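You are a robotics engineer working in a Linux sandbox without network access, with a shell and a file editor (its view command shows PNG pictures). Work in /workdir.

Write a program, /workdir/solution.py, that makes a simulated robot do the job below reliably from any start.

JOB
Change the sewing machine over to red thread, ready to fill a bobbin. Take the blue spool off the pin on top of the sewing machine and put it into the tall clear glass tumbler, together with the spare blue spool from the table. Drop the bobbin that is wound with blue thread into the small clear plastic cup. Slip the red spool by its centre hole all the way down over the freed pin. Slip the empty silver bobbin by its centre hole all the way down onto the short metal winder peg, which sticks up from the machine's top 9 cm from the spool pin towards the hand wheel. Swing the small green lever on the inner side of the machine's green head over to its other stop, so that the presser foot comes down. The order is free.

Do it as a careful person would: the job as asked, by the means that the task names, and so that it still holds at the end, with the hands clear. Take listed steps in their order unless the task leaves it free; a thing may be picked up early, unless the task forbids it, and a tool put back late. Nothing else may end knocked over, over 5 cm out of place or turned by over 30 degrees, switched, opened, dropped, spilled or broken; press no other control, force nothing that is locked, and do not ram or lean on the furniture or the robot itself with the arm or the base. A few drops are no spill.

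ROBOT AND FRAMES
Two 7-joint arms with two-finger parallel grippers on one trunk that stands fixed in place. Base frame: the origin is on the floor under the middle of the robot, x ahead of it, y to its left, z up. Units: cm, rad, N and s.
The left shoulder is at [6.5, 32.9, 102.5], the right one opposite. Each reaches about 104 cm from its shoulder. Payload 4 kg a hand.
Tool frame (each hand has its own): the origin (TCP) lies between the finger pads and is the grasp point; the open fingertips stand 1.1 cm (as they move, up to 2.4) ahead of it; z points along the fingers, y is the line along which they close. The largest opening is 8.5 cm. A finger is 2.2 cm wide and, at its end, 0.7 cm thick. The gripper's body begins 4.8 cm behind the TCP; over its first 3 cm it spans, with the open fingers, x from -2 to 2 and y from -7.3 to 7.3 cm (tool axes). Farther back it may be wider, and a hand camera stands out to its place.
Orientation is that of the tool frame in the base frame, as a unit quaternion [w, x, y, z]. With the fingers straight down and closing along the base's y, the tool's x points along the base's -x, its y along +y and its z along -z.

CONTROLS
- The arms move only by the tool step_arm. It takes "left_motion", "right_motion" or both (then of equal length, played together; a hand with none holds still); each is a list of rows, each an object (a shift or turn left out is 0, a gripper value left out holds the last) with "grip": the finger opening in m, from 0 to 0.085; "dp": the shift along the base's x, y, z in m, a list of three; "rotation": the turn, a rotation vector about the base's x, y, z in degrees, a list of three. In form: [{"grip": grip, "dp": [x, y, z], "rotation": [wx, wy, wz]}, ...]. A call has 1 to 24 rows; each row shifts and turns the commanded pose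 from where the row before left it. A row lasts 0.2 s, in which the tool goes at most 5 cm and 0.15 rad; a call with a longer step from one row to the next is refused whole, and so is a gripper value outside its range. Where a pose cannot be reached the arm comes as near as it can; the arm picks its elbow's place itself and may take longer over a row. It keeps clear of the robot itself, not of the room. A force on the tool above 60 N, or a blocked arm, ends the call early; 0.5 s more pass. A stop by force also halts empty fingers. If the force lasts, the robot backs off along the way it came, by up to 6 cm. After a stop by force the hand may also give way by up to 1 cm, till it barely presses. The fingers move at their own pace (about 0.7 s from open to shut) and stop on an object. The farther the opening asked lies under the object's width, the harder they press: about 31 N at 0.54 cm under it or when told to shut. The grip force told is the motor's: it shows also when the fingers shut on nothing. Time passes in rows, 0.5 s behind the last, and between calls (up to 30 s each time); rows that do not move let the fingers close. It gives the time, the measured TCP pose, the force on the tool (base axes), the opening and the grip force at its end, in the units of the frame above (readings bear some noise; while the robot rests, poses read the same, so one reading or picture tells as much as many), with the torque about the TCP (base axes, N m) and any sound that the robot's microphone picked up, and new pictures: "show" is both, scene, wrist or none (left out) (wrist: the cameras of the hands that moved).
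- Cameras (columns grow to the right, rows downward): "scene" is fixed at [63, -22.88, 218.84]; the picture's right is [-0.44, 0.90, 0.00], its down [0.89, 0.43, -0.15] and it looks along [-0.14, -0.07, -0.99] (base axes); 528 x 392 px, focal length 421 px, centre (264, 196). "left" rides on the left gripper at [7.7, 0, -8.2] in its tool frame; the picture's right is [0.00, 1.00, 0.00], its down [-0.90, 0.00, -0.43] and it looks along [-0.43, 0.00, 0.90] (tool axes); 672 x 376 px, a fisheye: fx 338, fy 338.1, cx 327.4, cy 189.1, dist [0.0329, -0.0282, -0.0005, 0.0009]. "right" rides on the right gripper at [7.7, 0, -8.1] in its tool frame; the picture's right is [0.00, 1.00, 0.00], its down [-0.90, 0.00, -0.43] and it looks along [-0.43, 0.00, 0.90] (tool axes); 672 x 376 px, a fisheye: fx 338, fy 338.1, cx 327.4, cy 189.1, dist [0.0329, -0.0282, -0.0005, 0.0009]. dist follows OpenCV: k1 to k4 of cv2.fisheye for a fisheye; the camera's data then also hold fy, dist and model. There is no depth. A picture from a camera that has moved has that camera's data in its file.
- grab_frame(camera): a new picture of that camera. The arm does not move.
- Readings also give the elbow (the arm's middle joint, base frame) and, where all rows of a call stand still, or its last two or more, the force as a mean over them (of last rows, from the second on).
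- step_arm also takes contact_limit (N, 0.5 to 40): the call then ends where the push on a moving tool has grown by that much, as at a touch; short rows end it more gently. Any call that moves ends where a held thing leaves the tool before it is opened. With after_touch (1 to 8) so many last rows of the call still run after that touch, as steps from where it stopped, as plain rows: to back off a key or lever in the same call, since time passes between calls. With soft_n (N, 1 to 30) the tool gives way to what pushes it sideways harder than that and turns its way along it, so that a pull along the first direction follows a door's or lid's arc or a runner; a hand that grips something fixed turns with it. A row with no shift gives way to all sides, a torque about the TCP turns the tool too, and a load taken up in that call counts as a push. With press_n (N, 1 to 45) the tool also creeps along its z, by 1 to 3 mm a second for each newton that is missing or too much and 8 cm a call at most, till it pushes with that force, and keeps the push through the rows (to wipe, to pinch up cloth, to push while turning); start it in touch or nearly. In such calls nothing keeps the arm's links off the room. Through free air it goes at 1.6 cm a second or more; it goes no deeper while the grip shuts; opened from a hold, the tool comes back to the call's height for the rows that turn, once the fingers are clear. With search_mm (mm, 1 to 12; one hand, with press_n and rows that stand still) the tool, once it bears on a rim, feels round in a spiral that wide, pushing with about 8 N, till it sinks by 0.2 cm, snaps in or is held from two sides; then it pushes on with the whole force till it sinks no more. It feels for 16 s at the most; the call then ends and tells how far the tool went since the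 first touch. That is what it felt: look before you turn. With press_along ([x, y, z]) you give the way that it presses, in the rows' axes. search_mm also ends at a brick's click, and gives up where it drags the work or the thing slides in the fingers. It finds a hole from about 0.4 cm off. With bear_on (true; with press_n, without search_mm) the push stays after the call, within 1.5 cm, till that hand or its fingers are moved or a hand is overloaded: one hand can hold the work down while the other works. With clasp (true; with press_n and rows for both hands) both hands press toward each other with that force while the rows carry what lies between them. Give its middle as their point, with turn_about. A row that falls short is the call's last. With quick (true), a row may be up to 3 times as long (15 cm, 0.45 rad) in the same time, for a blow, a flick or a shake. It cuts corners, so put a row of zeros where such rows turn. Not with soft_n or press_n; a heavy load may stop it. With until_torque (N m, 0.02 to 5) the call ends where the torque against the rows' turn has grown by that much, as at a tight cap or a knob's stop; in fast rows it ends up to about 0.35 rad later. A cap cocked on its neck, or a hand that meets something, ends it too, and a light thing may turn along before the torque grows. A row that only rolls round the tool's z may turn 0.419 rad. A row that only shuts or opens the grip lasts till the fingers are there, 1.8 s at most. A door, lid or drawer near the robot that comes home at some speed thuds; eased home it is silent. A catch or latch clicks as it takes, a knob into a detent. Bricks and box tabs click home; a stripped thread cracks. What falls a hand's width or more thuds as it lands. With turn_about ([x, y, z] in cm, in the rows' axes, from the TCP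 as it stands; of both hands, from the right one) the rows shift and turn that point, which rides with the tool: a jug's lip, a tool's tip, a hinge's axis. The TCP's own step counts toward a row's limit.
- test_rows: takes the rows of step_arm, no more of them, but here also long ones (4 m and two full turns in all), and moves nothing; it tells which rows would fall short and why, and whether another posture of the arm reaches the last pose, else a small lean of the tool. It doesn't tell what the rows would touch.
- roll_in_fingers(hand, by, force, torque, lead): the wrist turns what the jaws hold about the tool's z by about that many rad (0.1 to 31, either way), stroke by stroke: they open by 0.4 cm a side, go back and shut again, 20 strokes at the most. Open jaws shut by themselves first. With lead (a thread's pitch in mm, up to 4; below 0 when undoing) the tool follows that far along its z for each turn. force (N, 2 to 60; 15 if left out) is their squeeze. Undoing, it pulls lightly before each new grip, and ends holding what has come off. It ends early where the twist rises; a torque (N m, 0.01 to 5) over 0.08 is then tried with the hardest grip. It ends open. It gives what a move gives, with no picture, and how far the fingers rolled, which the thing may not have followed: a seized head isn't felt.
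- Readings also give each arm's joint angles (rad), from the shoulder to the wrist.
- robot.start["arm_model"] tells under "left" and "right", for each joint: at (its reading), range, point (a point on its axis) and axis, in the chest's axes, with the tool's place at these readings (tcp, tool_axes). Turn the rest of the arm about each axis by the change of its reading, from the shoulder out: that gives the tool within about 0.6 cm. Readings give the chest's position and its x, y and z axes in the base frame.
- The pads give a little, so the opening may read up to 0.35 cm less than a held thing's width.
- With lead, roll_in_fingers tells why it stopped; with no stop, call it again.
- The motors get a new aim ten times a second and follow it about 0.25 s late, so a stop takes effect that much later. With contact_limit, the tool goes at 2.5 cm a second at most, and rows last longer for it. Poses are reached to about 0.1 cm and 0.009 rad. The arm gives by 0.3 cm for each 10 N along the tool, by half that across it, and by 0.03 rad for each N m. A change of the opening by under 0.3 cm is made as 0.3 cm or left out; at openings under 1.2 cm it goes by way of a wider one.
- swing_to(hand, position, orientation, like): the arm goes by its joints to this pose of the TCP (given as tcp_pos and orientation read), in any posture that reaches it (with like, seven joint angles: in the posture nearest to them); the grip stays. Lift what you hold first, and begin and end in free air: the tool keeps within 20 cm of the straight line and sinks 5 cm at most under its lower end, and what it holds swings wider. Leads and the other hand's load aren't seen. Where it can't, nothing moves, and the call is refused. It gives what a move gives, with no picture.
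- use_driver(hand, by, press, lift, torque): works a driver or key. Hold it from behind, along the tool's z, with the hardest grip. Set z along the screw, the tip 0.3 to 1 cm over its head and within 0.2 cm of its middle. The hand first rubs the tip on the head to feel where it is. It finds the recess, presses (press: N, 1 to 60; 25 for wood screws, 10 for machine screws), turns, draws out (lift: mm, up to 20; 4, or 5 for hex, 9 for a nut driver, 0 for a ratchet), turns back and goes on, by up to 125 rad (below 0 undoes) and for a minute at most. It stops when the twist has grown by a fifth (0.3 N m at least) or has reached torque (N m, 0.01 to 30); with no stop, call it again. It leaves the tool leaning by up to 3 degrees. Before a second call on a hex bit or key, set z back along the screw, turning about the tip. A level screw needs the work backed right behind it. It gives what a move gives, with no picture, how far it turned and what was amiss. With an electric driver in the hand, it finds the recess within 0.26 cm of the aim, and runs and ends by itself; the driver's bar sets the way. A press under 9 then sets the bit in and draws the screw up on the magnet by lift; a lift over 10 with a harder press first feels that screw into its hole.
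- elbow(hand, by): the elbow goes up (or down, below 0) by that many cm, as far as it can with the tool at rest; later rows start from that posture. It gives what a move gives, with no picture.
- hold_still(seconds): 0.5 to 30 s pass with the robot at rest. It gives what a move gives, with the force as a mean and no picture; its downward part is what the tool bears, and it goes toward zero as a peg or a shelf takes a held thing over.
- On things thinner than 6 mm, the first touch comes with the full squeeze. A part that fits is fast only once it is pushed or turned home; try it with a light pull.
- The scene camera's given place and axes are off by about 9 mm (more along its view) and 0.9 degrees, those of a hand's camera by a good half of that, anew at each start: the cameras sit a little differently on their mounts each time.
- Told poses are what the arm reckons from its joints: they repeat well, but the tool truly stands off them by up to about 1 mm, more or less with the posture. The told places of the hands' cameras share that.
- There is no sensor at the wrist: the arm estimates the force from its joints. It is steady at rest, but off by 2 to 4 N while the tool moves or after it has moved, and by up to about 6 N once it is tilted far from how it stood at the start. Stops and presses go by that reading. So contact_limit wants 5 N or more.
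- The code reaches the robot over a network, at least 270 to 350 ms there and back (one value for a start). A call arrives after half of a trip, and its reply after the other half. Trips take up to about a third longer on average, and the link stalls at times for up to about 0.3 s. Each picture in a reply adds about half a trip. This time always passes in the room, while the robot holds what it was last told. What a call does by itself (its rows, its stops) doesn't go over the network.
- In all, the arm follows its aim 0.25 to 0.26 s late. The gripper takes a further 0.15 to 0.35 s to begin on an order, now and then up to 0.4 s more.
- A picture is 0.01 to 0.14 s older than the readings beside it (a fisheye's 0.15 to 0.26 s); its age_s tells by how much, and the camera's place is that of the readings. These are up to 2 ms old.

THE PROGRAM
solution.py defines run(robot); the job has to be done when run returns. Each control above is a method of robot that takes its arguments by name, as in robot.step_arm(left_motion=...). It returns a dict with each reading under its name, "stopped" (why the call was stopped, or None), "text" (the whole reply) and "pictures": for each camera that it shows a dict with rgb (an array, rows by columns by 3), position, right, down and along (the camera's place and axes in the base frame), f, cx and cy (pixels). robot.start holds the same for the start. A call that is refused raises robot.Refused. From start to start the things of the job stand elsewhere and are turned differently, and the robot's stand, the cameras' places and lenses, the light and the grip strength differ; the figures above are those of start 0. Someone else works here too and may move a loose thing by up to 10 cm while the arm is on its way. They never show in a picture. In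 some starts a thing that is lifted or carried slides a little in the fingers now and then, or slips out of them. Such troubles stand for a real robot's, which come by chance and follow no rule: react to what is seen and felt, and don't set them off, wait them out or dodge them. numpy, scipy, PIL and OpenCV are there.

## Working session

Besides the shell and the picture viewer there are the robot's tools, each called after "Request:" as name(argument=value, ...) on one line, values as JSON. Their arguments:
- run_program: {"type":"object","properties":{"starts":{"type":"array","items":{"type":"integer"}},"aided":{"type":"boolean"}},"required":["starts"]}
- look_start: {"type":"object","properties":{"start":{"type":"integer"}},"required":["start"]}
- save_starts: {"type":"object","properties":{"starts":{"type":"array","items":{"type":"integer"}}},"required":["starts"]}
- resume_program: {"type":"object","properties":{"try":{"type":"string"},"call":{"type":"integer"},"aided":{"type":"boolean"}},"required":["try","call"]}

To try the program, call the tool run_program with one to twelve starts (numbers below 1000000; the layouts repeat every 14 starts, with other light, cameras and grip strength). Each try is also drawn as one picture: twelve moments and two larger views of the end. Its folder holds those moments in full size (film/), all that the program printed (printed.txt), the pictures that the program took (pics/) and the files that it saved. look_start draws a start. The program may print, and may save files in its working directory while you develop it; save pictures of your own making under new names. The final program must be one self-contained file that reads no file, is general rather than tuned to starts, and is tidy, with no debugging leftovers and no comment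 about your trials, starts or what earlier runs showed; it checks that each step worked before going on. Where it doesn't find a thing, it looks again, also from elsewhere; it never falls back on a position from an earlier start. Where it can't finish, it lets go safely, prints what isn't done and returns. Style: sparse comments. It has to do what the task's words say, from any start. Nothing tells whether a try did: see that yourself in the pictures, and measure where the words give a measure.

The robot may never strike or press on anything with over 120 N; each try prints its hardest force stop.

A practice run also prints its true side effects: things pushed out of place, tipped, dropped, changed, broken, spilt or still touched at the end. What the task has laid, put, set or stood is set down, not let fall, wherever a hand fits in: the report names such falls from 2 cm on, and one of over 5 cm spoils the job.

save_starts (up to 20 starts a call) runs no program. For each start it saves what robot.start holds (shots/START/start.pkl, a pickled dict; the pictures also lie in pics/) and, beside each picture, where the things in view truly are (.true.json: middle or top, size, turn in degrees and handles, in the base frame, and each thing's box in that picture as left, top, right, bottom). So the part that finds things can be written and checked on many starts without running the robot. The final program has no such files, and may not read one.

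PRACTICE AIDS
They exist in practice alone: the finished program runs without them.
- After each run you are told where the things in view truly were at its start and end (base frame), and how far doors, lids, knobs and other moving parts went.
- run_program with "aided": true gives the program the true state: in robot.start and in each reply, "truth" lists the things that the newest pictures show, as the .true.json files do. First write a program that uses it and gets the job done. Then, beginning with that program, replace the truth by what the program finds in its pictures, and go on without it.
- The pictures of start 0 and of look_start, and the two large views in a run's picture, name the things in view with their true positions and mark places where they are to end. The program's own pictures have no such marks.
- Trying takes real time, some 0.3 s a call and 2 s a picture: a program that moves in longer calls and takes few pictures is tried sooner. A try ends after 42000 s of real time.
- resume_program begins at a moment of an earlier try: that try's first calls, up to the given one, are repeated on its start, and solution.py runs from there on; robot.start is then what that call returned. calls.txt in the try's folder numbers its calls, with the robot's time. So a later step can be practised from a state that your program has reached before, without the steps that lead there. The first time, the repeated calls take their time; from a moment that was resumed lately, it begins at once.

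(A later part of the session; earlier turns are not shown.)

```bash
cd /workdir/dev && ls -la . parts && wc -l parts/* && cat mk.sh && cat parts/00_head* parts/10_pic* parts/20_kin*
```

```text
.:
total 18844
drwxr-xr-x 4 agent agent    4096 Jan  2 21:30 .
drwxr-xr-x 7 agent agent    4096 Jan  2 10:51 ..
-rw-r--r-- 1 agent agent     939 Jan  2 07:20 a1.py
-rw-r--r-- 1 agent agent     733 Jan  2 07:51 a2.py
-rw-r--r-- 1 agent agent     453 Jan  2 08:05 a3.py
-rw-r--r-- 1 agent agent     612 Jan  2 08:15 a4.py
-rw-r--r-- 1 agent agent     340 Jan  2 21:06 a5.py
-rw-r--r-- 1 agent agent     933 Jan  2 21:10 a6.py
-rw-r--r-- 1 agent agent     269 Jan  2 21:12 a7.py
-rw-r--r-- 1 agent agent    2771 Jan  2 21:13 a8.py
-rw-r--r-- 1 agent agent     216 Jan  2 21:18 b1.py
-rw-r--r-- 1 agent agent     414 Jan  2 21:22 b2.py
-rw-r--r-- 1 agent agent    1037 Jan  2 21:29 b3.py
-rw-r--r-- 1 agent agent    1131 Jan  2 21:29 b4.py
-rw-r--r-- 1 agent agent    1237 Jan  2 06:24 cal4.py
-rw-r--r-- 1 agent agent    2058 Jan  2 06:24 cam.py
-rw-r--r-- 1 agent agent     350 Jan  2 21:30 ed.py
-rw-r--r-- 1 agent agent    1418 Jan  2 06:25 g2.py
-rw-r--r-- 1 agent agent    1257 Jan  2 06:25 g3.py
-rw-r--r-- 1 agent agent     329 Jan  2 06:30 g4.py
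-rw-r--r-- 1 agent agent     489 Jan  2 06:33 g5.py
-rw-r--r-- 1 agent agent    2322 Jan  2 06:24 geo.py
-rw-r--r-- 1 agent agent     635 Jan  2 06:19 grid.py
-rw-r--r-- 1 agent agent     743 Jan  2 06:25 k1.py
-rw-r--r-- 1 agent agent    1866 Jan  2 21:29 lib.py
-rw-r--r-- 1 agent agent 2105279 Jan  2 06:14 m0.png
-rw-r--r-- 1 agent agent 2170703 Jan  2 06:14 m1.png
-rw-r--r-- 1 agent agent 2048204 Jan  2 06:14 m2.png
-rw-r--r-- 1 agent agent  674938 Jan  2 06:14 m3.png
-rw-r--r-- 1 agent agent    1184 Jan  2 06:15 mf.py
-rwxr-xr-x 1 agent agent     338 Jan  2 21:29 mk.sh
-rw-r--r-- 1 agent agent     912 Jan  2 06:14 mont.py
drwxr-xr-x 2 agent agent    4096 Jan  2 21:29 parts
drwxr-xr-x 2 agent agent    4096 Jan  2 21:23 parts_old
-rw-r--r-- 1 agent agent   41225 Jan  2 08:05 proto13.py
-rw-r--r-- 1 agent agent  527133 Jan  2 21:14 rows.pkl
-rw-r--r-- 1 agent agent    1135 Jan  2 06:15 truth.py
-rw-r--r-- 1 agent agent   28858 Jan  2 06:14 truth.txt
-rw-r--r-- 1 agent agent    1355 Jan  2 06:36 tum.py
-rw-r--r-- 1 agent agent  536593 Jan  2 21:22 z.png
-rw-r--r-- 1 agent agent 4029604 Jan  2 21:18 z2.png
-rw-r--r-- 1 agent agent 2998161 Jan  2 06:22 z3.png
-rw-r--r-- 1 agent agent 3984467 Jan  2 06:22 z4.png

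parts:
total 132
drwxr-xr-x 2 agent agent  4096 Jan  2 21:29 .
drwxr-xr-x 4 agent agent  4096 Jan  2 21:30 ..
-rw-r--r-- 1 agent agent  3693 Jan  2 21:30 00_head.py
-rw-r--r-- 1 agent agent  2835 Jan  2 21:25 10_pic.py
-rw-r--r-- 1 agent agent  9722 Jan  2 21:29 20_kin.py
-rw-r--r-- 1 agent agent 11023 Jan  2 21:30 25_see.py
-rw-r--r-- 1 agent agent  6493 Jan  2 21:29 27_eyes.py
-rw-r--r-- 1 agent agent 15218 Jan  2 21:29 30_arm.py
-rw-r--r-- 1 agent agent 24985 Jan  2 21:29 40_job.py
-rw-r--r-- 1 agent agent  5298 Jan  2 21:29 90_dev.py
-rw-r--r-- 1 agent agent  2841 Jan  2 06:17 base.py
-rw-r--r-- 1 agent agent  1582 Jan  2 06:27 ex1.py
-rw-r--r-- 1 agent agent  1085 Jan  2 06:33 t_ex.py
-rw-r--r-- 1 agent agent 17860 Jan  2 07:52 t_job.py
   110 parts/00_head.py
    54 parts/10_pic.py
   218 parts/20_kin.py
   207 parts/25_see.py
   132 parts/27_eyes.py
   334 parts/30_arm.py
   550 parts/40_job.py
   104 parts/90_dev.py
    57 parts/base.py
    26 parts/ex1.py
    17 parts/t_ex.py
   306 parts/t_job.py
  2115 total
#!/bin/bash
cd /workdir/dev/parts
cat 00_head.py 10_pic.py 20_kin.py 25_see.py 27_eyes.py 30_arm.py 40_job.py > /workdir/solution.py
for extra in "$@"; do cat $extra.py >> /workdir/solution.py; done
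cd /workdir; python3 -c "import ast,sys;exec(compile(open('solution.py').read(),'s','exec'),{'__name__':'__main__'})" && wc -l solution.py
"""Change the sewing machine over to red thread. Lengths are in cm, angles in rad.

Places are given in the base frame, or in the machine frame: its origin is on the floor under the
spool pin, x runs toward the green head, y toward the operator and z up.
"""
from contextlib import suppress
from dataclasses import dataclass, field, replace
from functools import partial
from itertools import product

import cv2
import numpy as np
from scipy import ndimage
from scipy.optimize import least_squares
from scipy.spatial.transform import Rotation

rad = np.radians
UP = np.array([0.0, 0.0, 1.0])
AZIMUTHS = rad(np.arange(0, 360, 15))
CAMERA_PLACE = np.array([7.7, 0, -8.2])

TABLE_Z, TRAVEL_Z = 80.0, 90.0
TABLE_AREA = (-27, 62, 5, 41)
TABLE_BOX = (-28, 125, -28, 40, 60, TABLE_Z)
MACHINE_BOXES = {
    'bed': (-16, 23.5, -6.5, 10.5, 80, 87.5),
    'tray': (8, 34, -7, 19, 80, 87.3),
    'column': (-16, -3.5, -5.5, 9.7, 80, 108.6),
    'arm': (-14, 22, -3, 7.3, 101, 109),
    'head': (13.6, 23, -3.5, 8.4, 95, 108.6),
    'wheel': (-19, -16, -2.7, 6.7, 97.8, 107.2),
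    'controls': (-13.5, -7, 9, 12.3, 88.5, 101.5),
    'button': (17.5, 20.5, 8, 9.8, 97, 100),
    'slider': (-6, -4.4, 4.2, 5.8, 109, 110.5),
    'post': (-11.5, -10.5, 1.5, 2.5, 109, 110.3),
    'guide': (16, 17.3, -0.6, 0.6, 109, 110.6),
    'lever': (11.9, 12.9, 5.5, 11.3, 94, 99.4),
    'pin': (-0.3, 0.3, -0.3, 0.3, 109, 113.5),
    'peg': (-8.8, -8.2, 1.7, 2.3, 109, 111.3),
}
ROOM_BOXES = [TABLE_BOX, (-200, 200, -60, -27, 0, 300), (-20, 200, -60, -21, 124, 300),
              (-26, -14, -28, -5, 80, 105), (72, 125, -28, 40, 80, 125)]
ROBOT_BOXES = [(-11, 16, -47, 47, 0, 75), (-10, -2, -4, 4, 0, 250)]
PIN_FOOT, PIN_TOP = np.array([0, 0, 109.1]), 113.5
PEG_FOOT, PEG_TOP = np.array([-8.5, 2, 109.4]), 111.25
SLIDER_TOP = np.array([-5.2, 4.9, 110.4])
LEVER_PIVOT, LEVER_LENGTH, LEVER_RADIUS = np.array([12.4, 6, 97]), 5.25, 0.45
LEVER_UP, LEVER_DOWN = rad(20.5), rad(-29.5)


@dataclass(frozen=True)
class Kind:
    """A round thing. Reels have a hole and a core between two flanges; a vessel's rim shows dark or bright."""
    name: str
    radius: float
    height: float
    least_fit: float
    hole: float = 0.0
    core: float = 0.0
    flange: float = 0.0
    rim: float = 0.0
    rim_shade: int = 0


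RED_SPOOL = Kind('red spool', 1.55, 5.0, 0.5, hole=0.38, core=1.36, flange=0.2)
BLUE_SPOOL = replace(RED_SPOOL, name='blue spool')
BLUE_BOBBIN = Kind('blue bobbin', 1.05, 1.15, 0.5, hole=0.32, core=0.9, flange=0.1)
EMPTY_BOBBIN = replace(BLUE_BOBBIN, name='empty bobbin', core=0.42)
TUMBLER = Kind('tumbler', 4.0, 9.2, 0.4, rim=3.82, rim_shade=-1)
CUP = Kind('cup', 3.0, 5.2, 0.5, rim=2.9, rim_shade=1)
FELT = Kind('spool pin', 1.75, 0.1, 0.5)
WINDER = Kind('winder peg', 0.85, 0.4, 0.4, flange=0.4)
TUMBLER_FLOOR, TUMBLER_INSIDE = 81.2, ([81.5, 89.2], [3.17, 3.63])
CUP_FLOOR = 80.3
FIRST_LEAN = rad(8)


class Trouble(Exception):
    """A step did not work."""


class NoWay(Trouble):
    """No clear way leads there."""


def unit(v):
    return v / (np.linalg.norm(v, axis=-1, keepdims=True) + 1e-12)


def heading(azimuth):
    return np.array([np.cos(azimuth), np.sin(azimuth), 0.0])


def azimuth_of(v):
    return np.arctan2(v[1], v[0])


def turn(vector):
    return Rotation.from_rotvec(vector).as_matrix()


def turn_between(a, b):
    return Rotation.from_matrix(b @ np.swapaxes(a, -1, -2)).as_rotvec()


def tool_axes(azimuth, tilt):
    """Fingers tilted from straight down toward the azimuth, with the camera on top."""
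    x = np.cos(tilt) * heading(azimuth) + np.sin(tilt) * UP
    z = np.sin(tilt) * heading(azimuth) - np.cos(tilt) * UP
    return np.column_stack([x, np.cross(z, x), z])


# ---------------------------------------------------------------- pictures

class Picture:
    """A camera's picture; mount is the shift and turn by which its told pose is off."""

    def __init__(self, data, mount=np.zeros(6), arm=None):
        self.rgb = data['rgb'].astype(np.float32)
        self.hand, self.load = arm and (*arm.pose, arm.opening), arm and arm.load
        axes = Rotation.from_matrix(np.column_stack([data[k] for k in ('right', 'down', 'along')])).as_matrix()
        self.told = np.array(data['position']), axes
        self.position, self.axes = data['position'] + axes @ mount[:3], axes @ turn(mount[3:])
        self.focal = np.array([data['f'], data.get('fy', data['f'])])
        self.middle = np.array([data['cx'], data['cy']])
        self.angles = np.linspace(0, 1.4, 1401)
        self.spread = np.tan(self.angles)
        if data.get('model') == 'fisheye':
            self.spread = self.angles * np.polyval([*data['dist'][::-1], 1], self.angles ** 2)

    def distance(self, points):
        return np.linalg.norm(points - self.position, axis=-1)

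    def project(self, points):
        local = (points - self.position) @ self.axes
        off = np.hypot(local[..., :1], local[..., 1:2]) + 1e-9
        spread = np.interp(np.arctan2(off, local[..., 2:]), self.angles, self.spread)
        return self.middle + self.focal * local[..., :2] * spread / off

    def frames(self, points):
        pixels = self.project(points)
        return np.all((pixels > 2) & (pixels < np.array(self.rgb.shape[1::-1]) - 3), -1)

    def shows(self, points):
        """Which points lie in the frame and not behind the camera's own fingers or what they hold."""
        p, r, opening = self.hand
        y, tip = opening / 2, finger_reach(opening)
        fingers = [(-1.1, 1.1, y, y + 0.8, tip - 4, tip), (-0.8, 0.8, y, y + 1.5, tip - 4, tip - 0.6),
                   (-1.9, 1.9, y - 0.2, y + 3.2, -9, tip - 3.6), (-2, 2, 0, 7.3, -9, -4.4)]
        lengths = np.arange(3, 19, 0.15)
        local = (self.position + unit(points - self.position)[..., None, :] * lengths[:, None] - p) @ r
        blocked = self.load.gap(local) < 0.1 if self.load else False
        local[..., 1] = np.abs(local[..., 1])
        blocked |= box_gap(local, fingers) < 0.06
        return self.frames(points) & ~(blocked & (lengths < self.distance(points)[..., None] - 0.1)).any(-1)

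    def sample(self, pixels):
        flat = pixels.astype(np.float32).reshape(-1, pixels.shape[-2], 2)
        found = cv2.remap(self.rgb, flat, None, cv2.INTER_LINEAR, borderMode=cv2.BORDER_REPLICATE)
        return found.reshape(*pixels.shape[:-1], 3)

    def colours(self, points):
        """Logarithms of red, green and blue, so that their differences do not depend on the light."""
        return np.log(self.sample(self.project(points)) + 6)


# ---------------------------------------------------------------- shapes and kinematics

PAD_SPHERES = 16


def finger_reach(opening):
    """How far the fingertips stand ahead of the TCP."""
    return np.sqrt(5.75 ** 2 - (opening / 2 - 0.57) ** 2) - 3.3


def hand_spheres(opening):
    """The hand as rows of x, y, z, radius in the tool frame, the pads first; the radii include a margin."""
    y, tip = opening / 2, finger_reach(opening)
    half = [(x, y + 0.35, tip - back, 0.42) for x in (-0.75, 0.75) for back in (0.35, 1.3, 2.3)]
    half += [(0, y + 0.9, tip - 1.3, 0.65), (0, y + 1.1, tip - 2.3, 0.8)]
    half += [(x, y + out, tip - back, 1.0) for x in (-0.6, 0.6) for out, back in ((0.8, 3.4), (1.6, 4.3), (2.4, 5.1))]
    half += [(0, y / 2 + 3.8, (tip - 12.6) / 2, 1.9), (0, 5.3, -7.6, 2.0), (0, y / 2 + 1.2, -4.6, 2.5)]
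    half += [(8.4, 1.8, -10.3, 2.8), (6.3, 2.3, -16.3, 3.2)]
    middle = [(0, 0, -9.5, 4.6), (-3.8, 0, -10.6, 3.2)] + [(0, 0, z, 5.3) for z in (-14, -19, -25)]
    pads = np.array(half[:8])
    return np.vstack([pads, pads * [1, -1, 1, 1], half[8:], np.array(half[8:]) * [1, -1, 1, 1], middle])


def finger_edges(opening):
    """Points on the outer edges of one finger, in the tool frame."""
    y, tip = opening / 2, finger_reach(opening)
    back = np.arange(0, 8, 0.1)
    edges = [(np.interp(back, [3.8, 3.9], [1.1, 1.35]), np.interp(back, [3.8, 4.7], [0.72, 3])),
             (np.interp(back, [3.8, 3.9], [0.75, 1.35]), np.interp(back, [0.5, 0.6, 3.9, 4.7], [0.72, 1.42, 1.42, 3]))]
    return np.vstack([np.column_stack([sign * x, y + out, tip - back]) for x, out in edges for sign in (-1, 1)])


def box_gap(points, boxes):
    boxes = np.asarray(boxes, np.float32)
    gap = np.full(points.shape[:-1], np.inf, np.float32)
    x, y, z = np.moveaxis(points.astype(np.float32), -1, 0)
    for box in boxes:
        square = 0
        for v, low, high in zip((x, y, z), box[0::2], box[1::2]):
            square = square + np.maximum(np.maximum(low - v, v - high), 0) ** 2
        gap = np.minimum(gap, square)
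    return np.sqrt(gap)


def segment_gap(points, a, b):
    along = np.clip(np.sum((points - a) * (b - a), -1) / np.sum((b - a) ** 2, -1), 0, 1)
    return np.linalg.norm(points - a - along[..., None] * (b - a), axis=-1)


def glide(p0, r0, p1, r1, shift=4.0, angle=0.14):
    """Poses along straight moves, the first left out; a leading batch axis stays in front."""
    spin = turn_between(r0, r1)
    n = int(np.ceil(max(np.linalg.norm(p1 - p0, axis=-1).max() / shift,
                        np.linalg.norm(spin, axis=-1).max() / angle, 1)))
    shares = np.arange(1, n + 1) / n
    return (np.stack([p0 + s * (p1 - p0) for s in shares], -2),
            np.stack([turn(s * spin) @ r0 for s in shares], -3))


class Chain:
    """Kinematics of one arm, for many postures at once."""

    def __init__(self, model, chest):
        self.low, self.high = np.array(model['range']).T
        self.points, self.axes = np.array(model['point']) + chest, unit(np.array(model['axis']))
        self.tcp = np.array(model['tcp']) + chest
        self.tool = Rotation.from_matrix(np.array(model['tool_axes']).T).as_matrix()
        stretched = self.forward(-np.array([model['at']]))
        self.tcp, self.tool, self.points, self.axes = (part[0] for part in stretched)
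        self.shoulder = self.points[1]

    def forward(self, q):
        """TCP, tool axes, joint points and joint axes."""
        r, t = np.tile(np.eye(3), (len(q), 1, 1)), np.zeros((len(q), 3))
        points, axes = [], []
        for point, axis, angle in zip(self.points, self.axes, q.T):
            points.append(r @ point + t)
            axes.append(r @ axis)
            k = np.cross(np.eye(3), axis)
            r = r @ (np.eye(3) + np.sin(angle)[:, None, None] * k + (1 - np.cos(angle))[:, None, None] * (k @ k))
            t = points[-1] - r @ point
        return r @ self.tcp + t, r @ self.tool, np.stack(points, 1), np.stack(axes, 1)

    def follow(self, q, p, r, rounds=2):
        """Least joint motion to the poses, as the robot makes it, and what is left of the way."""
        for _ in range(rounds):
            tcp, tool, points, axes = self.forward(q)
            error = np.hstack([(p - tcp) / 30, np.cross(tool, r, axis=-2).sum(-1) / 2])
            jac = np.concatenate([np.cross(axes, tcp[:, None] - points) / 30, axes], 2)
            gram = np.swapaxes(jac, 1, 2) @ jac + 1e-4 * np.eye(6)
            step = (jac @ np.linalg.solve(gram, error[..., None]))[..., 0]
            q = q + step / np.maximum(1, np.abs(step).max(1, keepdims=True) / 0.4)
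        return q, np.linalg.norm(error, axis=1)

    def postures(self, p, r):
        """Postures with the elbow up for each pose, and the pose that each belongs to."""
        upper, fore = np.diff(self.points[[1, 3, 5], 2])
        swivels = rad(np.arange(-75, 76, 15))
        owner = np.repeat(np.arange(len(p)), len(swivels))
        swivel = np.tile(swivels, len(p))[:, None]
        line = p[owner] - (self.tcp[2] - self.points[5, 2]) * r[owner, :, 2] - self.shoulder
        span = np.linalg.norm(line, axis=1, keepdims=True)
        keep = (span[:, 0] > 26) & (span[:, 0] < upper + fore - 0.2)
        owner, swivel, line, span = owner[keep], swivel[keep], line[keep], span[keep]
        if not len(owner):
            return np.zeros((0, 7)), owner
        along = (upper ** 2 - fore ** 2 + span ** 2) / (2 * span)
        side = unit(np.cross(UP, line))
        out = np.cos(swivel) * np.cross(unit(line), side) + np.sin(swivel) * side
        elbow = along * unit(line) + np.sqrt(upper ** 2 - along ** 2) * out
        a, b = unit(elbow), unit(line - elbow)
        hinge = unit(np.cross(a, b))
        top = Rotation.from_matrix(np.stack([np.cross(hinge, a), hinge, a], 2))
        low = np.stack([np.cross(hinge, b), hinge, b], 1)
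        wrist = Rotation.from_matrix(low @ r[owner] @ self.tool.T)
        bend = np.arccos(np.sum(a * b, 1, keepdims=True))
        both = [[e, e * [1, -1, 1] + [np.pi, 0, np.pi]] for e in (top.as_euler('ZYZ'), wrist.as_euler('ZYZ'))]
        q = np.vstack([np.hstack([s, bend, w]) for s in both[0] for w in both[1]])
        q = (q * np.sign(self.axes.sum(1)) + np.pi) % (2 * np.pi) - np.pi
        owner = np.tile(owner, 4)
        keep = self.slack(q) > 0
        q, miss = self.follow(q[keep], p[owner[keep]], r[owner[keep]], 4)
        return q[miss < 0.01], owner[keep][miss < 0.01]

    def slack(self, q):
        """How far the joints stay from their ends and the elbow from being straight."""
        return np.minimum(np.minimum(q - self.low, self.high - q).min(-1) - 0.08, q[..., 3] - 0.3)

    @staticmethod
    def link_spheres(points):
        shoulder, elbow, wrist = points[:, 1], points[:, 3], points[:, 5]
        centres = [shoulder + s * (elbow - shoulder) for s in np.linspace(0.2, 1, 6)]
        centres += [elbow + s * (wrist - elbow) for s in np.linspace(0.25, 1, 4)]
        return np.stack(centres, 1), np.array([7, 7, 7, 7, 7, 8.5, 6.5, 6.5, 6.5, 7])


@dataclass(eq=False)
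class Thing:
    kind: Kind
    centre: np.ndarray = None
    axis: np.ndarray = field(default_factory=UP.copy)
    track: list = field(default_factory=list)

    @property
    def upright(self):
        return abs(self.axis[2]) > 0.9

    @property
    def top(self):
        return self.centre + self.axis * self.kind.height / 2

    @property
    def foot(self):
        return self.centre - self.axis * self.kind.height / 2

    def gap(self, points):
        along = (points - self.centre) @ self.axis
        across = np.linalg.norm(points - self.centre - along[..., None] * self.axis, axis=-1)
        return np.hypot(np.maximum(np.abs(along) - self.kind.height / 2, 0), np.maximum(across - self.kind.radius, 0))

    def apart(self, other):
        return np.linalg.norm(self.centre - other.centre)

    def carried_by(self, p, r):
        return Thing(self.kind, p + r @ self.centre, r @ self.axis)

    def seen_from(self, p, r):
        return Thing(self.kind, (self.centre - p) @ r, self.axis @ r)


def standing_on(kind, foot):
    return Thing(kind, foot + kind.height / 2 * UP)


class World:
    """Where the machine and the loose things are believed to be; doubt is how far off the machine may be."""

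    def __init__(self):
        self.origin, self.yaw, self.doubt, self.things = np.zeros(3), 0.0, 0.0, []

    @property
    def axes(self):
        return turn(self.yaw * UP)

    def to_base(self, points):
        return np.asarray(points, float) @ self.axes.T + self.origin

    def to_machine(self, points):
        return (points - self.origin) @ self.axes

    def align(self, pin, peg):
        self.origin = pin * [1, 1, 0]
        self.yaw = azimuth_of(peg - pin) - azimuth_of(PEG_FOOT)

    def forget(self, thing):
        self.things = [other for other in self.things if other is not thing]

    def place(self, thing, found):
        self.forget(thing)
        self.things.append(thing)
        thing.centre, thing.axis, thing.track = found.centre, found.axis, []

    def gap(self, points, skip=()):
        boxes = ROOM_BOXES + [box for name, box in MACHINE_BOXES.items() if name not in skip]
        gap = box_gap(self.to_machine(points), boxes) - self.doubt
        low = points[..., 2] < 125
        near, rest = points[low], gap[low]
        for thing in self.things:
            if thing not in skip:
                rest = np.minimum(rest, thing.gap(near))
        gap[low] = rest
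        return gap

    def hides(self, point, eye, skip=()):
        line = point + unit(eye - point) * np.arange(1.5, np.linalg.norm(eye - point), 0.5)[:, None]
        return bool(np.any(self.gap(line, ('pin', 'peg', *skip)) + self.doubt <= 1e-3))
```

```bash
cd /workdir/dev && cat parts/25_see* parts/27_eyes*
```

```text
# ---------------------------------------------------------------- finding things

def ramp(values, low, high):
    return np.clip((values - low) / (high - low), 0, 1)


def level_grid(xs, ys, z):
    return np.stack([*np.meshgrid(xs, ys), np.full((len(ys), len(xs)), z)], -1)


def find_machine(picture):
    """The machine's rough place by its cream top and green tray on the wood, and how well that fits."""
    xs, ys, near = np.arange(-60, 160.0), np.arange(-160, 160.0), np.arange(-48, 49.0)
    white = np.log(np.percentile(picture.rgb[..., 1], 97) + 6)
    patches = [(109, [(-15, 22, -3, 7)]), (87, [(8, 34, 11, 19), (24, 34, -7, 11)]),
               (TABLE_Z, [(-24, 39, 20, 30), (-24, 7, 12, 20), (35, 39, -10, 20), (-20, 34, -15, -8)])]
    maps = []
    for k, (z, _) in enumerate(patches):
        grid = level_grid(xs, ys, z)
        red, green, _ = np.moveaxis(picture.colours(grid), -1, 0)
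        pale = ramp(green, white - 0.6, white - 0.3) * ramp(red - green, -0.1, -0.04)
        likeness = (pale, ramp(green - red, 0.04, 0.12), ramp(red - green, 0.08, 0.18))[k]
        maps.append(np.where(picture.frames(grid), np.maximum(likeness, 0.4 * pale), 0.3).astype(np.float32))
    best = (0, None, None)
    for yaw in rad(np.arange(0, 360, 3)):
        local = level_grid(near, near, 0) @ turn(yaw * UP)
        score = 1
        for likeness, (_, boxes) in zip(maps, patches):
            inside = (box_gap(local, [(*box, -1, 1) for box in boxes]) == 0).astype(np.float32)
            score = score * cv2.filter2D(likeness, -1, inside / inside.sum())
        row, column = np.unravel_index(score.argmax(), score.shape)
        if score.max() > best[0]:
            best = (score.max(), np.array([xs[column], ys[row], 0]), yaw)
    return best


def spokes_of(thing, eye):
    """The thing's axis turned toward the eye, and directions round it, starting toward the eye."""
    view = eye - thing.centre
    axis = thing.axis if view @ thing.axis > 0 else -thing.axis
    facing = unit(np.cross(axis, np.cross(view, axis) + 1e-4))
    angles = np.linspace(0, 2 * np.pi, 48, endpoint=False)[:, None]
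    return axis, np.cos(angles) * facing + np.sin(angles) * np.cross(axis, facing)


def past_top(thing, axis, points, eye):
    """Which points the eye sees beside the thing's near end."""
    end = thing.centre + axis * (thing.kind.height / 2 - thing.kind.flange)
    share = ((end - points) @ axis) / ((eye - points) @ axis)
    crossing = points + share[:, None] * (eye - points)
    return (share > 1) | (np.linalg.norm(crossing - end, axis=1) > thing.kind.radius + 0.12)


def outline(thing, eye):
    """Points on the edges that the eye sees of the thing, the edges' directions there, and weights."""
    kind = thing.kind
    axis, spokes = spokes_of(thing, eye)
    round_it, end = np.cross(axis, spokes), axis * kind.height / 2
    near, far, lip = thing.centre + end, thing.centre - end, kind.flange * axis
    facing = spokes @ (eye - thing.centre) > kind.radius
    ring = near + (kind.rim or kind.radius) * spokes - facing[:, None] * lip
    if not kind.hole:
        return ring, round_it, np.ones(len(spokes))
    open_end = unit(eye - near) @ axis > 0.3
    parts = [(ring, round_it, facing | open_end), (near + kind.hole * spokes, round_it, np.full(len(spokes), 0.7 * open_end))]
    lower = [(far + kind.radius * spokes, round_it, 0.6 * facing), (far + lip + kind.core * spokes, round_it, 0.6 * facing)]
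    grazing = kind.core / max(spokes[0] @ (eye - thing.centre), kind.core)
    for sign in (-1, 1):
        side = grazing * spokes[0] + sign * np.sqrt(1 - grazing ** 2) * round_it[0]
        line = np.linspace(far + 2 * lip, near - 2 * lip, int(3 * kind.height)) + kind.core * side
        lower.append((line, np.tile(axis, (len(line), 1)), np.full(len(line), 0.6 * (grazing < 1))))
    parts += [(points, along, weights * past_top(thing, axis, points, eye)) for points, along, weights in lower]
    return tuple(np.concatenate(column) for column in zip(*parts))


def settle(picture, thing, freedoms, inertia=0.01):
    """Fits the thing's outline to the picture, and tells from 0 to 1 how well it fits.

    Each row of freedoms is a shift and a turn by which the thing may be off either way.
    """
    freedoms = np.array(freedoms, float)
    grid = np.stack(np.meshgrid(*[np.linspace(-1, 1, 9)] * len(freedoms)), -1).reshape(-1, len(freedoms))
    thing, moved, fit = replace(thing), np.zeros(len(freedoms)), 0.0
    for scale in (1, 0.4, 0.15, 0.05, 0.02):
        points, along, weights = outline(thing, picture.position)
        keep = (weights > 0) & picture.shows(points)
        if weights[keep].sum() < 0.4 * weights.sum():
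            return thing, 0.0
        points, along, weights = points[keep], along[keep], weights[keep] / weights[keep].sum()
        pixels = picture.project(points)
        across = unit(picture.project(points + 0.01 * along) - pixels) @ [[0, 1], [-1, 0]]
        nudges = freedoms[:, None, :3] + np.cross(freedoms[:, None, 3:], points - thing.centre)
        effect = np.sum((picture.project(points + 0.01 * nudges) - pixels) * across, -1) * 100 * scale
        blur = max(0.8, np.abs(effect).max() / 7)
        span = np.ceil(np.abs(effect).sum(0).max() + 4 * blur)
        profile = picture.sample(pixels[:, None] + np.arange(-span, span + 0.1, 0.25)[:, None] * across[:, None])
        if thing.kind.rim:
            blur = max(blur, 0.1 * picture.focal[0] / picture.distance(thing.top))
            bend = ndimage.gaussian_filter1d(profile.mean(-1), 4 * blur, order=2) * (4 * blur) ** 2
            contrast = 3 * np.maximum(-thing.kind.rim_shade * bend, 0)
        else:
            slope = ndimage.gaussian_filter1d(profile, 4 * blur, 1, order=1) * 4 * blur
            contrast = np.linalg.norm(2 * slope - slope.mean(-1, keepdims=True), axis=-1)
        match = contrast / (contrast + 2 + 0.08 * profile.mean((1, 2))[:, None])
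        at = 4 * (grid @ effect + span)
        rows, left = np.arange(len(points)), at.astype(int)
        fits = (match[rows, left] + (at - left) * np.diff(match)[rows, left]) @ weights
        best = np.argmax(fits - inertia * np.sum((moved + scale * grid) ** 2, 1))
        step, moved, fit = scale * grid[best] @ freedoms, moved + scale * grid[best], fits[best]
        thing.centre, thing.axis = thing.centre + step[:3], turn(step[3:]) @ thing.axis
    return thing, float(fit)


def sliding(distance):
    return distance * np.eye(6)[:2]


def ring_places(picture, world, radius, z, area):
    """Likely middles of level circles within an area of the machine frame, best first."""
    grid = world.to_base(level_grid(np.arange(*area[:2], 0.1), np.arange(*area[2:], 0.1), z))
    down, right = np.gradient(cv2.GaussianBlur(picture.colours(grid), (0, 0), 0.8), axis=(0, 1))
    slope = right + 1j * down
    usable = picture.frames(grid) & (picture.distance(grid) < 52)
    grain = usable * (slope ** 2).sum(-1) / ((np.abs(slope) ** 2).sum(-1) + 0.025 ** 2)
    near = 0.1 * np.arange(-int(10 * radius) - 4, int(10 * radius) + 5)
    offsets = near + 1j * near[:, None]
    ring = np.exp(-0.5 * ((np.abs(offsets) - radius) / 0.12) ** 2)
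    kernel = ring * np.exp(2j * np.angle(offsets)) / ring.sum()
    score = sum(cv2.filter2D(part(grain), -1, part(kernel)) for part in (np.real, np.imag))
    peaks = (score == ndimage.maximum_filter(score, 15)) & (score > 0.3)
    return grid[peaks][np.argsort(-score[peaks])]


def area_round(world, point, reach):
    x, y, _ = world.to_machine(point)
    return x - reach, x + reach, y - reach, y + reach


def is_there(picture, thing, fit):
    """Whether the fitted outline is a real thing; a reel has to show a pale end with a hole in it."""
    kind = thing.kind
    axis, spokes = spokes_of(thing, picture.position)
    near = thing.centre + axis * kind.height / 2
    if fit < kind.least_fit or picture.shows(near + kind.radius * spokes).mean() < 0.55:
        return False
    if not kind.hole:
        return True
    face = np.median(picture.colours(near + 0.68 * kind.radius * spokes), 0)
    hole = np.percentile(picture.colours(near + 0.5 * kind.hole * spokes), 30, axis=0)
    return abs(face[0] - face[1]) < 0.16 and face[2] - face[0] < 0.15 and (face - hole).max() > 0.25


def kind_by_thread(picture, thing):
    """Which spool or bobbin it is, or None where its thread is not in plain view."""
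    kind, eye = thing.kind, picture.position
    if not kind.hole:
        return kind
    axis, spokes = spokes_of(thing, eye)
    lengths = np.linspace(-1, 1, 9)[:, None, None] * (kind.height / 2 - kind.flange - 0.15)
    side = (thing.centre + lengths * axis + 0.87 * kind.radius * spokes[np.arange(-5, 6)]).reshape(-1, 3)
    side = side[past_top(thing, axis, side, eye) & picture.shows(side)]
    is_spool = kind.height == RED_SPOOL.height
    if len(side) < 15 or picture.distance(thing.centre) > 47 or unit(eye - thing.centre) @ axis > (0.96 if is_spool else 0.87):
        return None
    red, green, blue = np.median(picture.colours(side), 0)
    if blue - red > 0.15:
        return BLUE_SPOOL if is_spool else BLUE_BOBBIN
    if is_spool:
        return RED_SPOOL if red - green > 0.55 else None
    return EMPTY_BOBBIN if blue < red - 0.05 else None


def standing(picture, world, kind, level, area):
    """Things of this shape that stand on a level, best first."""
    found = []
    for top in ring_places(picture, world, kind.rim or kind.radius, level + kind.height, area)[:8]:
        thing, fit = settle(picture, standing_on(kind, top - kind.height * UP), sliding(0.3))
        if is_there(picture, thing, fit):
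            found.append((fit, thing))
    return [thing for _, thing in sorted(found, key=lambda pair: -pair[0])]


def share_of(picture, points, channel, least):
    """The share of the points at which green (1) or blue (2) outweighs red."""
    colours = picture.colours(points)
    return np.mean(picture.shows(points) & (colours[:, channel] - colours[:, 0] > least))


def find_pin_and_winder(picture, world):
    """The spool on the pin and the winder, which is told from other marks by the green slider beside it."""
    for spool in standing(picture, world, BLUE_SPOOL, PIN_FOOT[2], (-11, 11, -11, 11)):
        for top in ring_places(picture, world, WINDER.radius, PEG_FOOT[2], area_round(world, spool.centre, 11))[:12]:
            guess = World()
            guess.align(spool.centre, top)
            slider = guess.to_base(SLIDER_TOP + 0.3 * np.array([heading(a) for a in AZIMUTHS]))
            fits = np.linalg.norm(guess.to_base(PEG_FOOT) - top) < 0.7 and np.cos(guess.yaw - world.yaw) > 0.7
            if fits and share_of(picture, slider, 1, 0.06) > 0.6:
                return spool, standing_on(WINDER, top - WINDER.height * UP)
    return None


def lever_is_down(picture, world):
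    lengths = np.linspace(0.75, 0.95, 12)[:, None] * LEVER_LENGTH
    points = world.to_base(LEVER_PIVOT + lengths * [0, np.cos(LEVER_DOWN), np.sin(LEVER_DOWN)])
    return share_of(picture, points, 1, 0.06) > 0.7


# ---------------------------------------------------------------- keeping track

MOUNT_SPREAD = np.array([0.5, 0.5, 0.5, 0.009, 0.009, 0.009])
FARTHEST_MOVE = 12.0


@dataclass
class Sighting:
    """The ray to a thing's top in the camera's own axes, with the camera's told pose."""
    camera: int
    position: np.ndarray
    axes: np.ndarray
    ray: np.ndarray
    z: float


def landings(sightings):
    """A function that gives, for the cameras' mounts, where the rays meet their levels and how long they are."""
    camera, position, axes, ray, z = map(np.array, zip(*(vars(sighting).values() for sighting in sightings)))

    def land(mounts):
        eye = position + np.einsum('nij,nj->ni', axes, mounts[camera, :3])
        way = np.einsum('nij,njk,nk->ni', axes, turn(mounts[:, 3:])[camera], ray)
        length = (z - eye[:, 2]) / way[:, 2]
        return (eye + length[:, None] * way)[:, :2], length
    return land


class Eyes:
    """Keeps the world up to date from the hand cameras, and learns how these sit on their mounts."""

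    def __init__(self, link, world):
        self.link, self.world = link, world
        self.mounts, self.tracks, self.calibrated = np.zeros((2, 6)), [], set()
        self.loose, self.fixed, self.seen = [], [], []

    def ignore(self, thing):
        self.loose, self.fixed = ([other for other in group if other is not thing] for group in (self.loose, self.fixed))

    def take(self, arm):
        return Picture(self.link.frame(arm.side), self.mounts[arm.index], arm)

    def look(self, arm):
        """Takes a picture and follows the load, the things on the machine and the loose things in it."""
        picture, self.seen = self.take(arm), []
        if arm.load:
            self.fit_load(picture, arm)
        for thing in self.fixed + [thing for thing in self.loose if thing in self.world.things]:
            self.confirm(picture, arm, thing)
        for shape in (TUMBLER, CUP, RED_SPOOL, BLUE_BOBBIN):
            missing = [thing for thing in self.loose if thing.kind.radius == shape.radius and thing not in self.seen]
            for found in standing(picture, self.world, shape, TABLE_Z, TABLE_AREA) if missing else []:
                self.claim(picture, arm, found, [thing for thing in missing if thing not in self.seen])
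        self.calibrate()
        return picture

    def leeway(self, picture, arm, thing):
        return 0.4 + picture.distance(thing.top) * (0.01 if arm in self.calibrated else 0.04)

    def confirm(self, picture, arm, thing):
        if picture.distance(thing.top) > 52 or self.world.hides(thing.top, picture.position, (thing,)):
            return
        found, fit = settle(picture, thing, sliding(self.leeway(picture, arm, thing) / 1.5))
        if is_there(picture, found, fit) and kind_by_thread(picture, found) in (None, thing.kind):
            self.record(picture, arm, thing, found)

    def claim(self, picture, arm, found, missing):
        """Takes what was found for a missing thing that has been moved or had no known place."""
        kind, world = kind_by_thread(picture, found), self.world
        if world.hides(found.top, picture.position, missing) or world.gap(found.top[None], missing)[0] < 0.5:
            return
        shifts = {thing: thing.apart(found) if thing in world.things else FARTHEST_MOVE for thing in missing}
        suited = [thing for thing in missing if (kind == thing.kind if kind else shifts[thing] < FARTHEST_MOVE)]
        if not suited:
            return
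        thing = min(suited, key=shifts.get)
        for other in missing:
            if other is not thing and shifts[other] < found.kind.radius:
                world.forget(other)
        if shifts[thing] > 1.5 * self.leeway(picture, arm, found):
            world.place(thing, found)
        self.record(picture, arm, thing, found)

    def record(self, picture, arm, thing, found):
        if not thing.track:
            self.tracks.append(thing.track)
        ray = unit(found.top - picture.position) @ picture.axes
        thing.track.append(Sighting(arm.index, *picture.told, ray, found.top[2]))
        self.seen.append(thing)

    def calibrate(self):
        """Finds the mounts for which all rays to the same thing meet, and places the things by them."""
        tracks = [track for track in self.tracks if len(track) > 1]
        if tracks:
            land = landings(sum(tracks, []))
            owner = np.repeat(np.arange(len(tracks)), [len(track) for track in tracks])
            places, length = land(self.mounts)
            spread = np.hypot(0.04, 0.0015 * length)[:, None]

            def misses(x):
                off = land(x[:12].reshape(2, 6) * MOUNT_SPREAD)[0] - x[12:].reshape(-1, 2)[owner]
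                return np.r_[(off / spread).ravel(), x[:12]]
            first = np.r_[(self.mounts / MOUNT_SPREAD).ravel(), places[np.searchsorted(owner, range(len(tracks)))].ravel()]
            self.mounts = least_squares(misses, first, loss='soft_l1', max_nfev=30).x[:12].reshape(2, 6) * MOUNT_SPREAD
        for thing in self.fixed + self.world.things:
            if thing.track:
                places, length = landings(thing.track)(self.mounts)
                # The arm's own error changes with its posture, so the latest sighting counts most.
                weights = 1 / np.hypot(0.002 * length, np.r_[np.full(len(length) - 1, 0.15), 0]) ** 2
                thing.centre = np.r_[np.average(places, 0, weights), thing.centre[2]]

    def fit_load(self, picture, arm):
        """Measures how the load sits in the fingers."""
        p, r = arm.pose
        held, picture.load = arm.load.carried_by(p, r), None
        forward = np.cross(r[:, 1], held.axis)
        sideways = [np.r_[0.4 * forward, 0, 0, 0], np.r_[0.2 * r[:, 1], 0, 0, 0]]
        found, fit = settle(picture, held, sideways)
        slid, better = settle(picture, held, sideways + [np.r_[0.6 * held.axis, 0, 0, 0], np.r_[0, 0, 0, 0.2 * r[:, 1]]])
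        if better > fit + 0.04:
            found, fit = slid, better
        if fit > 0.4:
            arm.load = found.seen_from(p, r)
        picture.load = arm.load

    def inside(self, picture, vessel, kind, floor):
        """The reels that stand in a vessel."""
        area = area_round(self.world, vessel.centre, vessel.kind.radius + 1)
        found = standing(picture, self.world, kind, floor, area)
        return [thing for thing in found if np.linalg.norm((thing.centre - vessel.centre)[:2]) < vessel.kind.radius - kind.radius]
```

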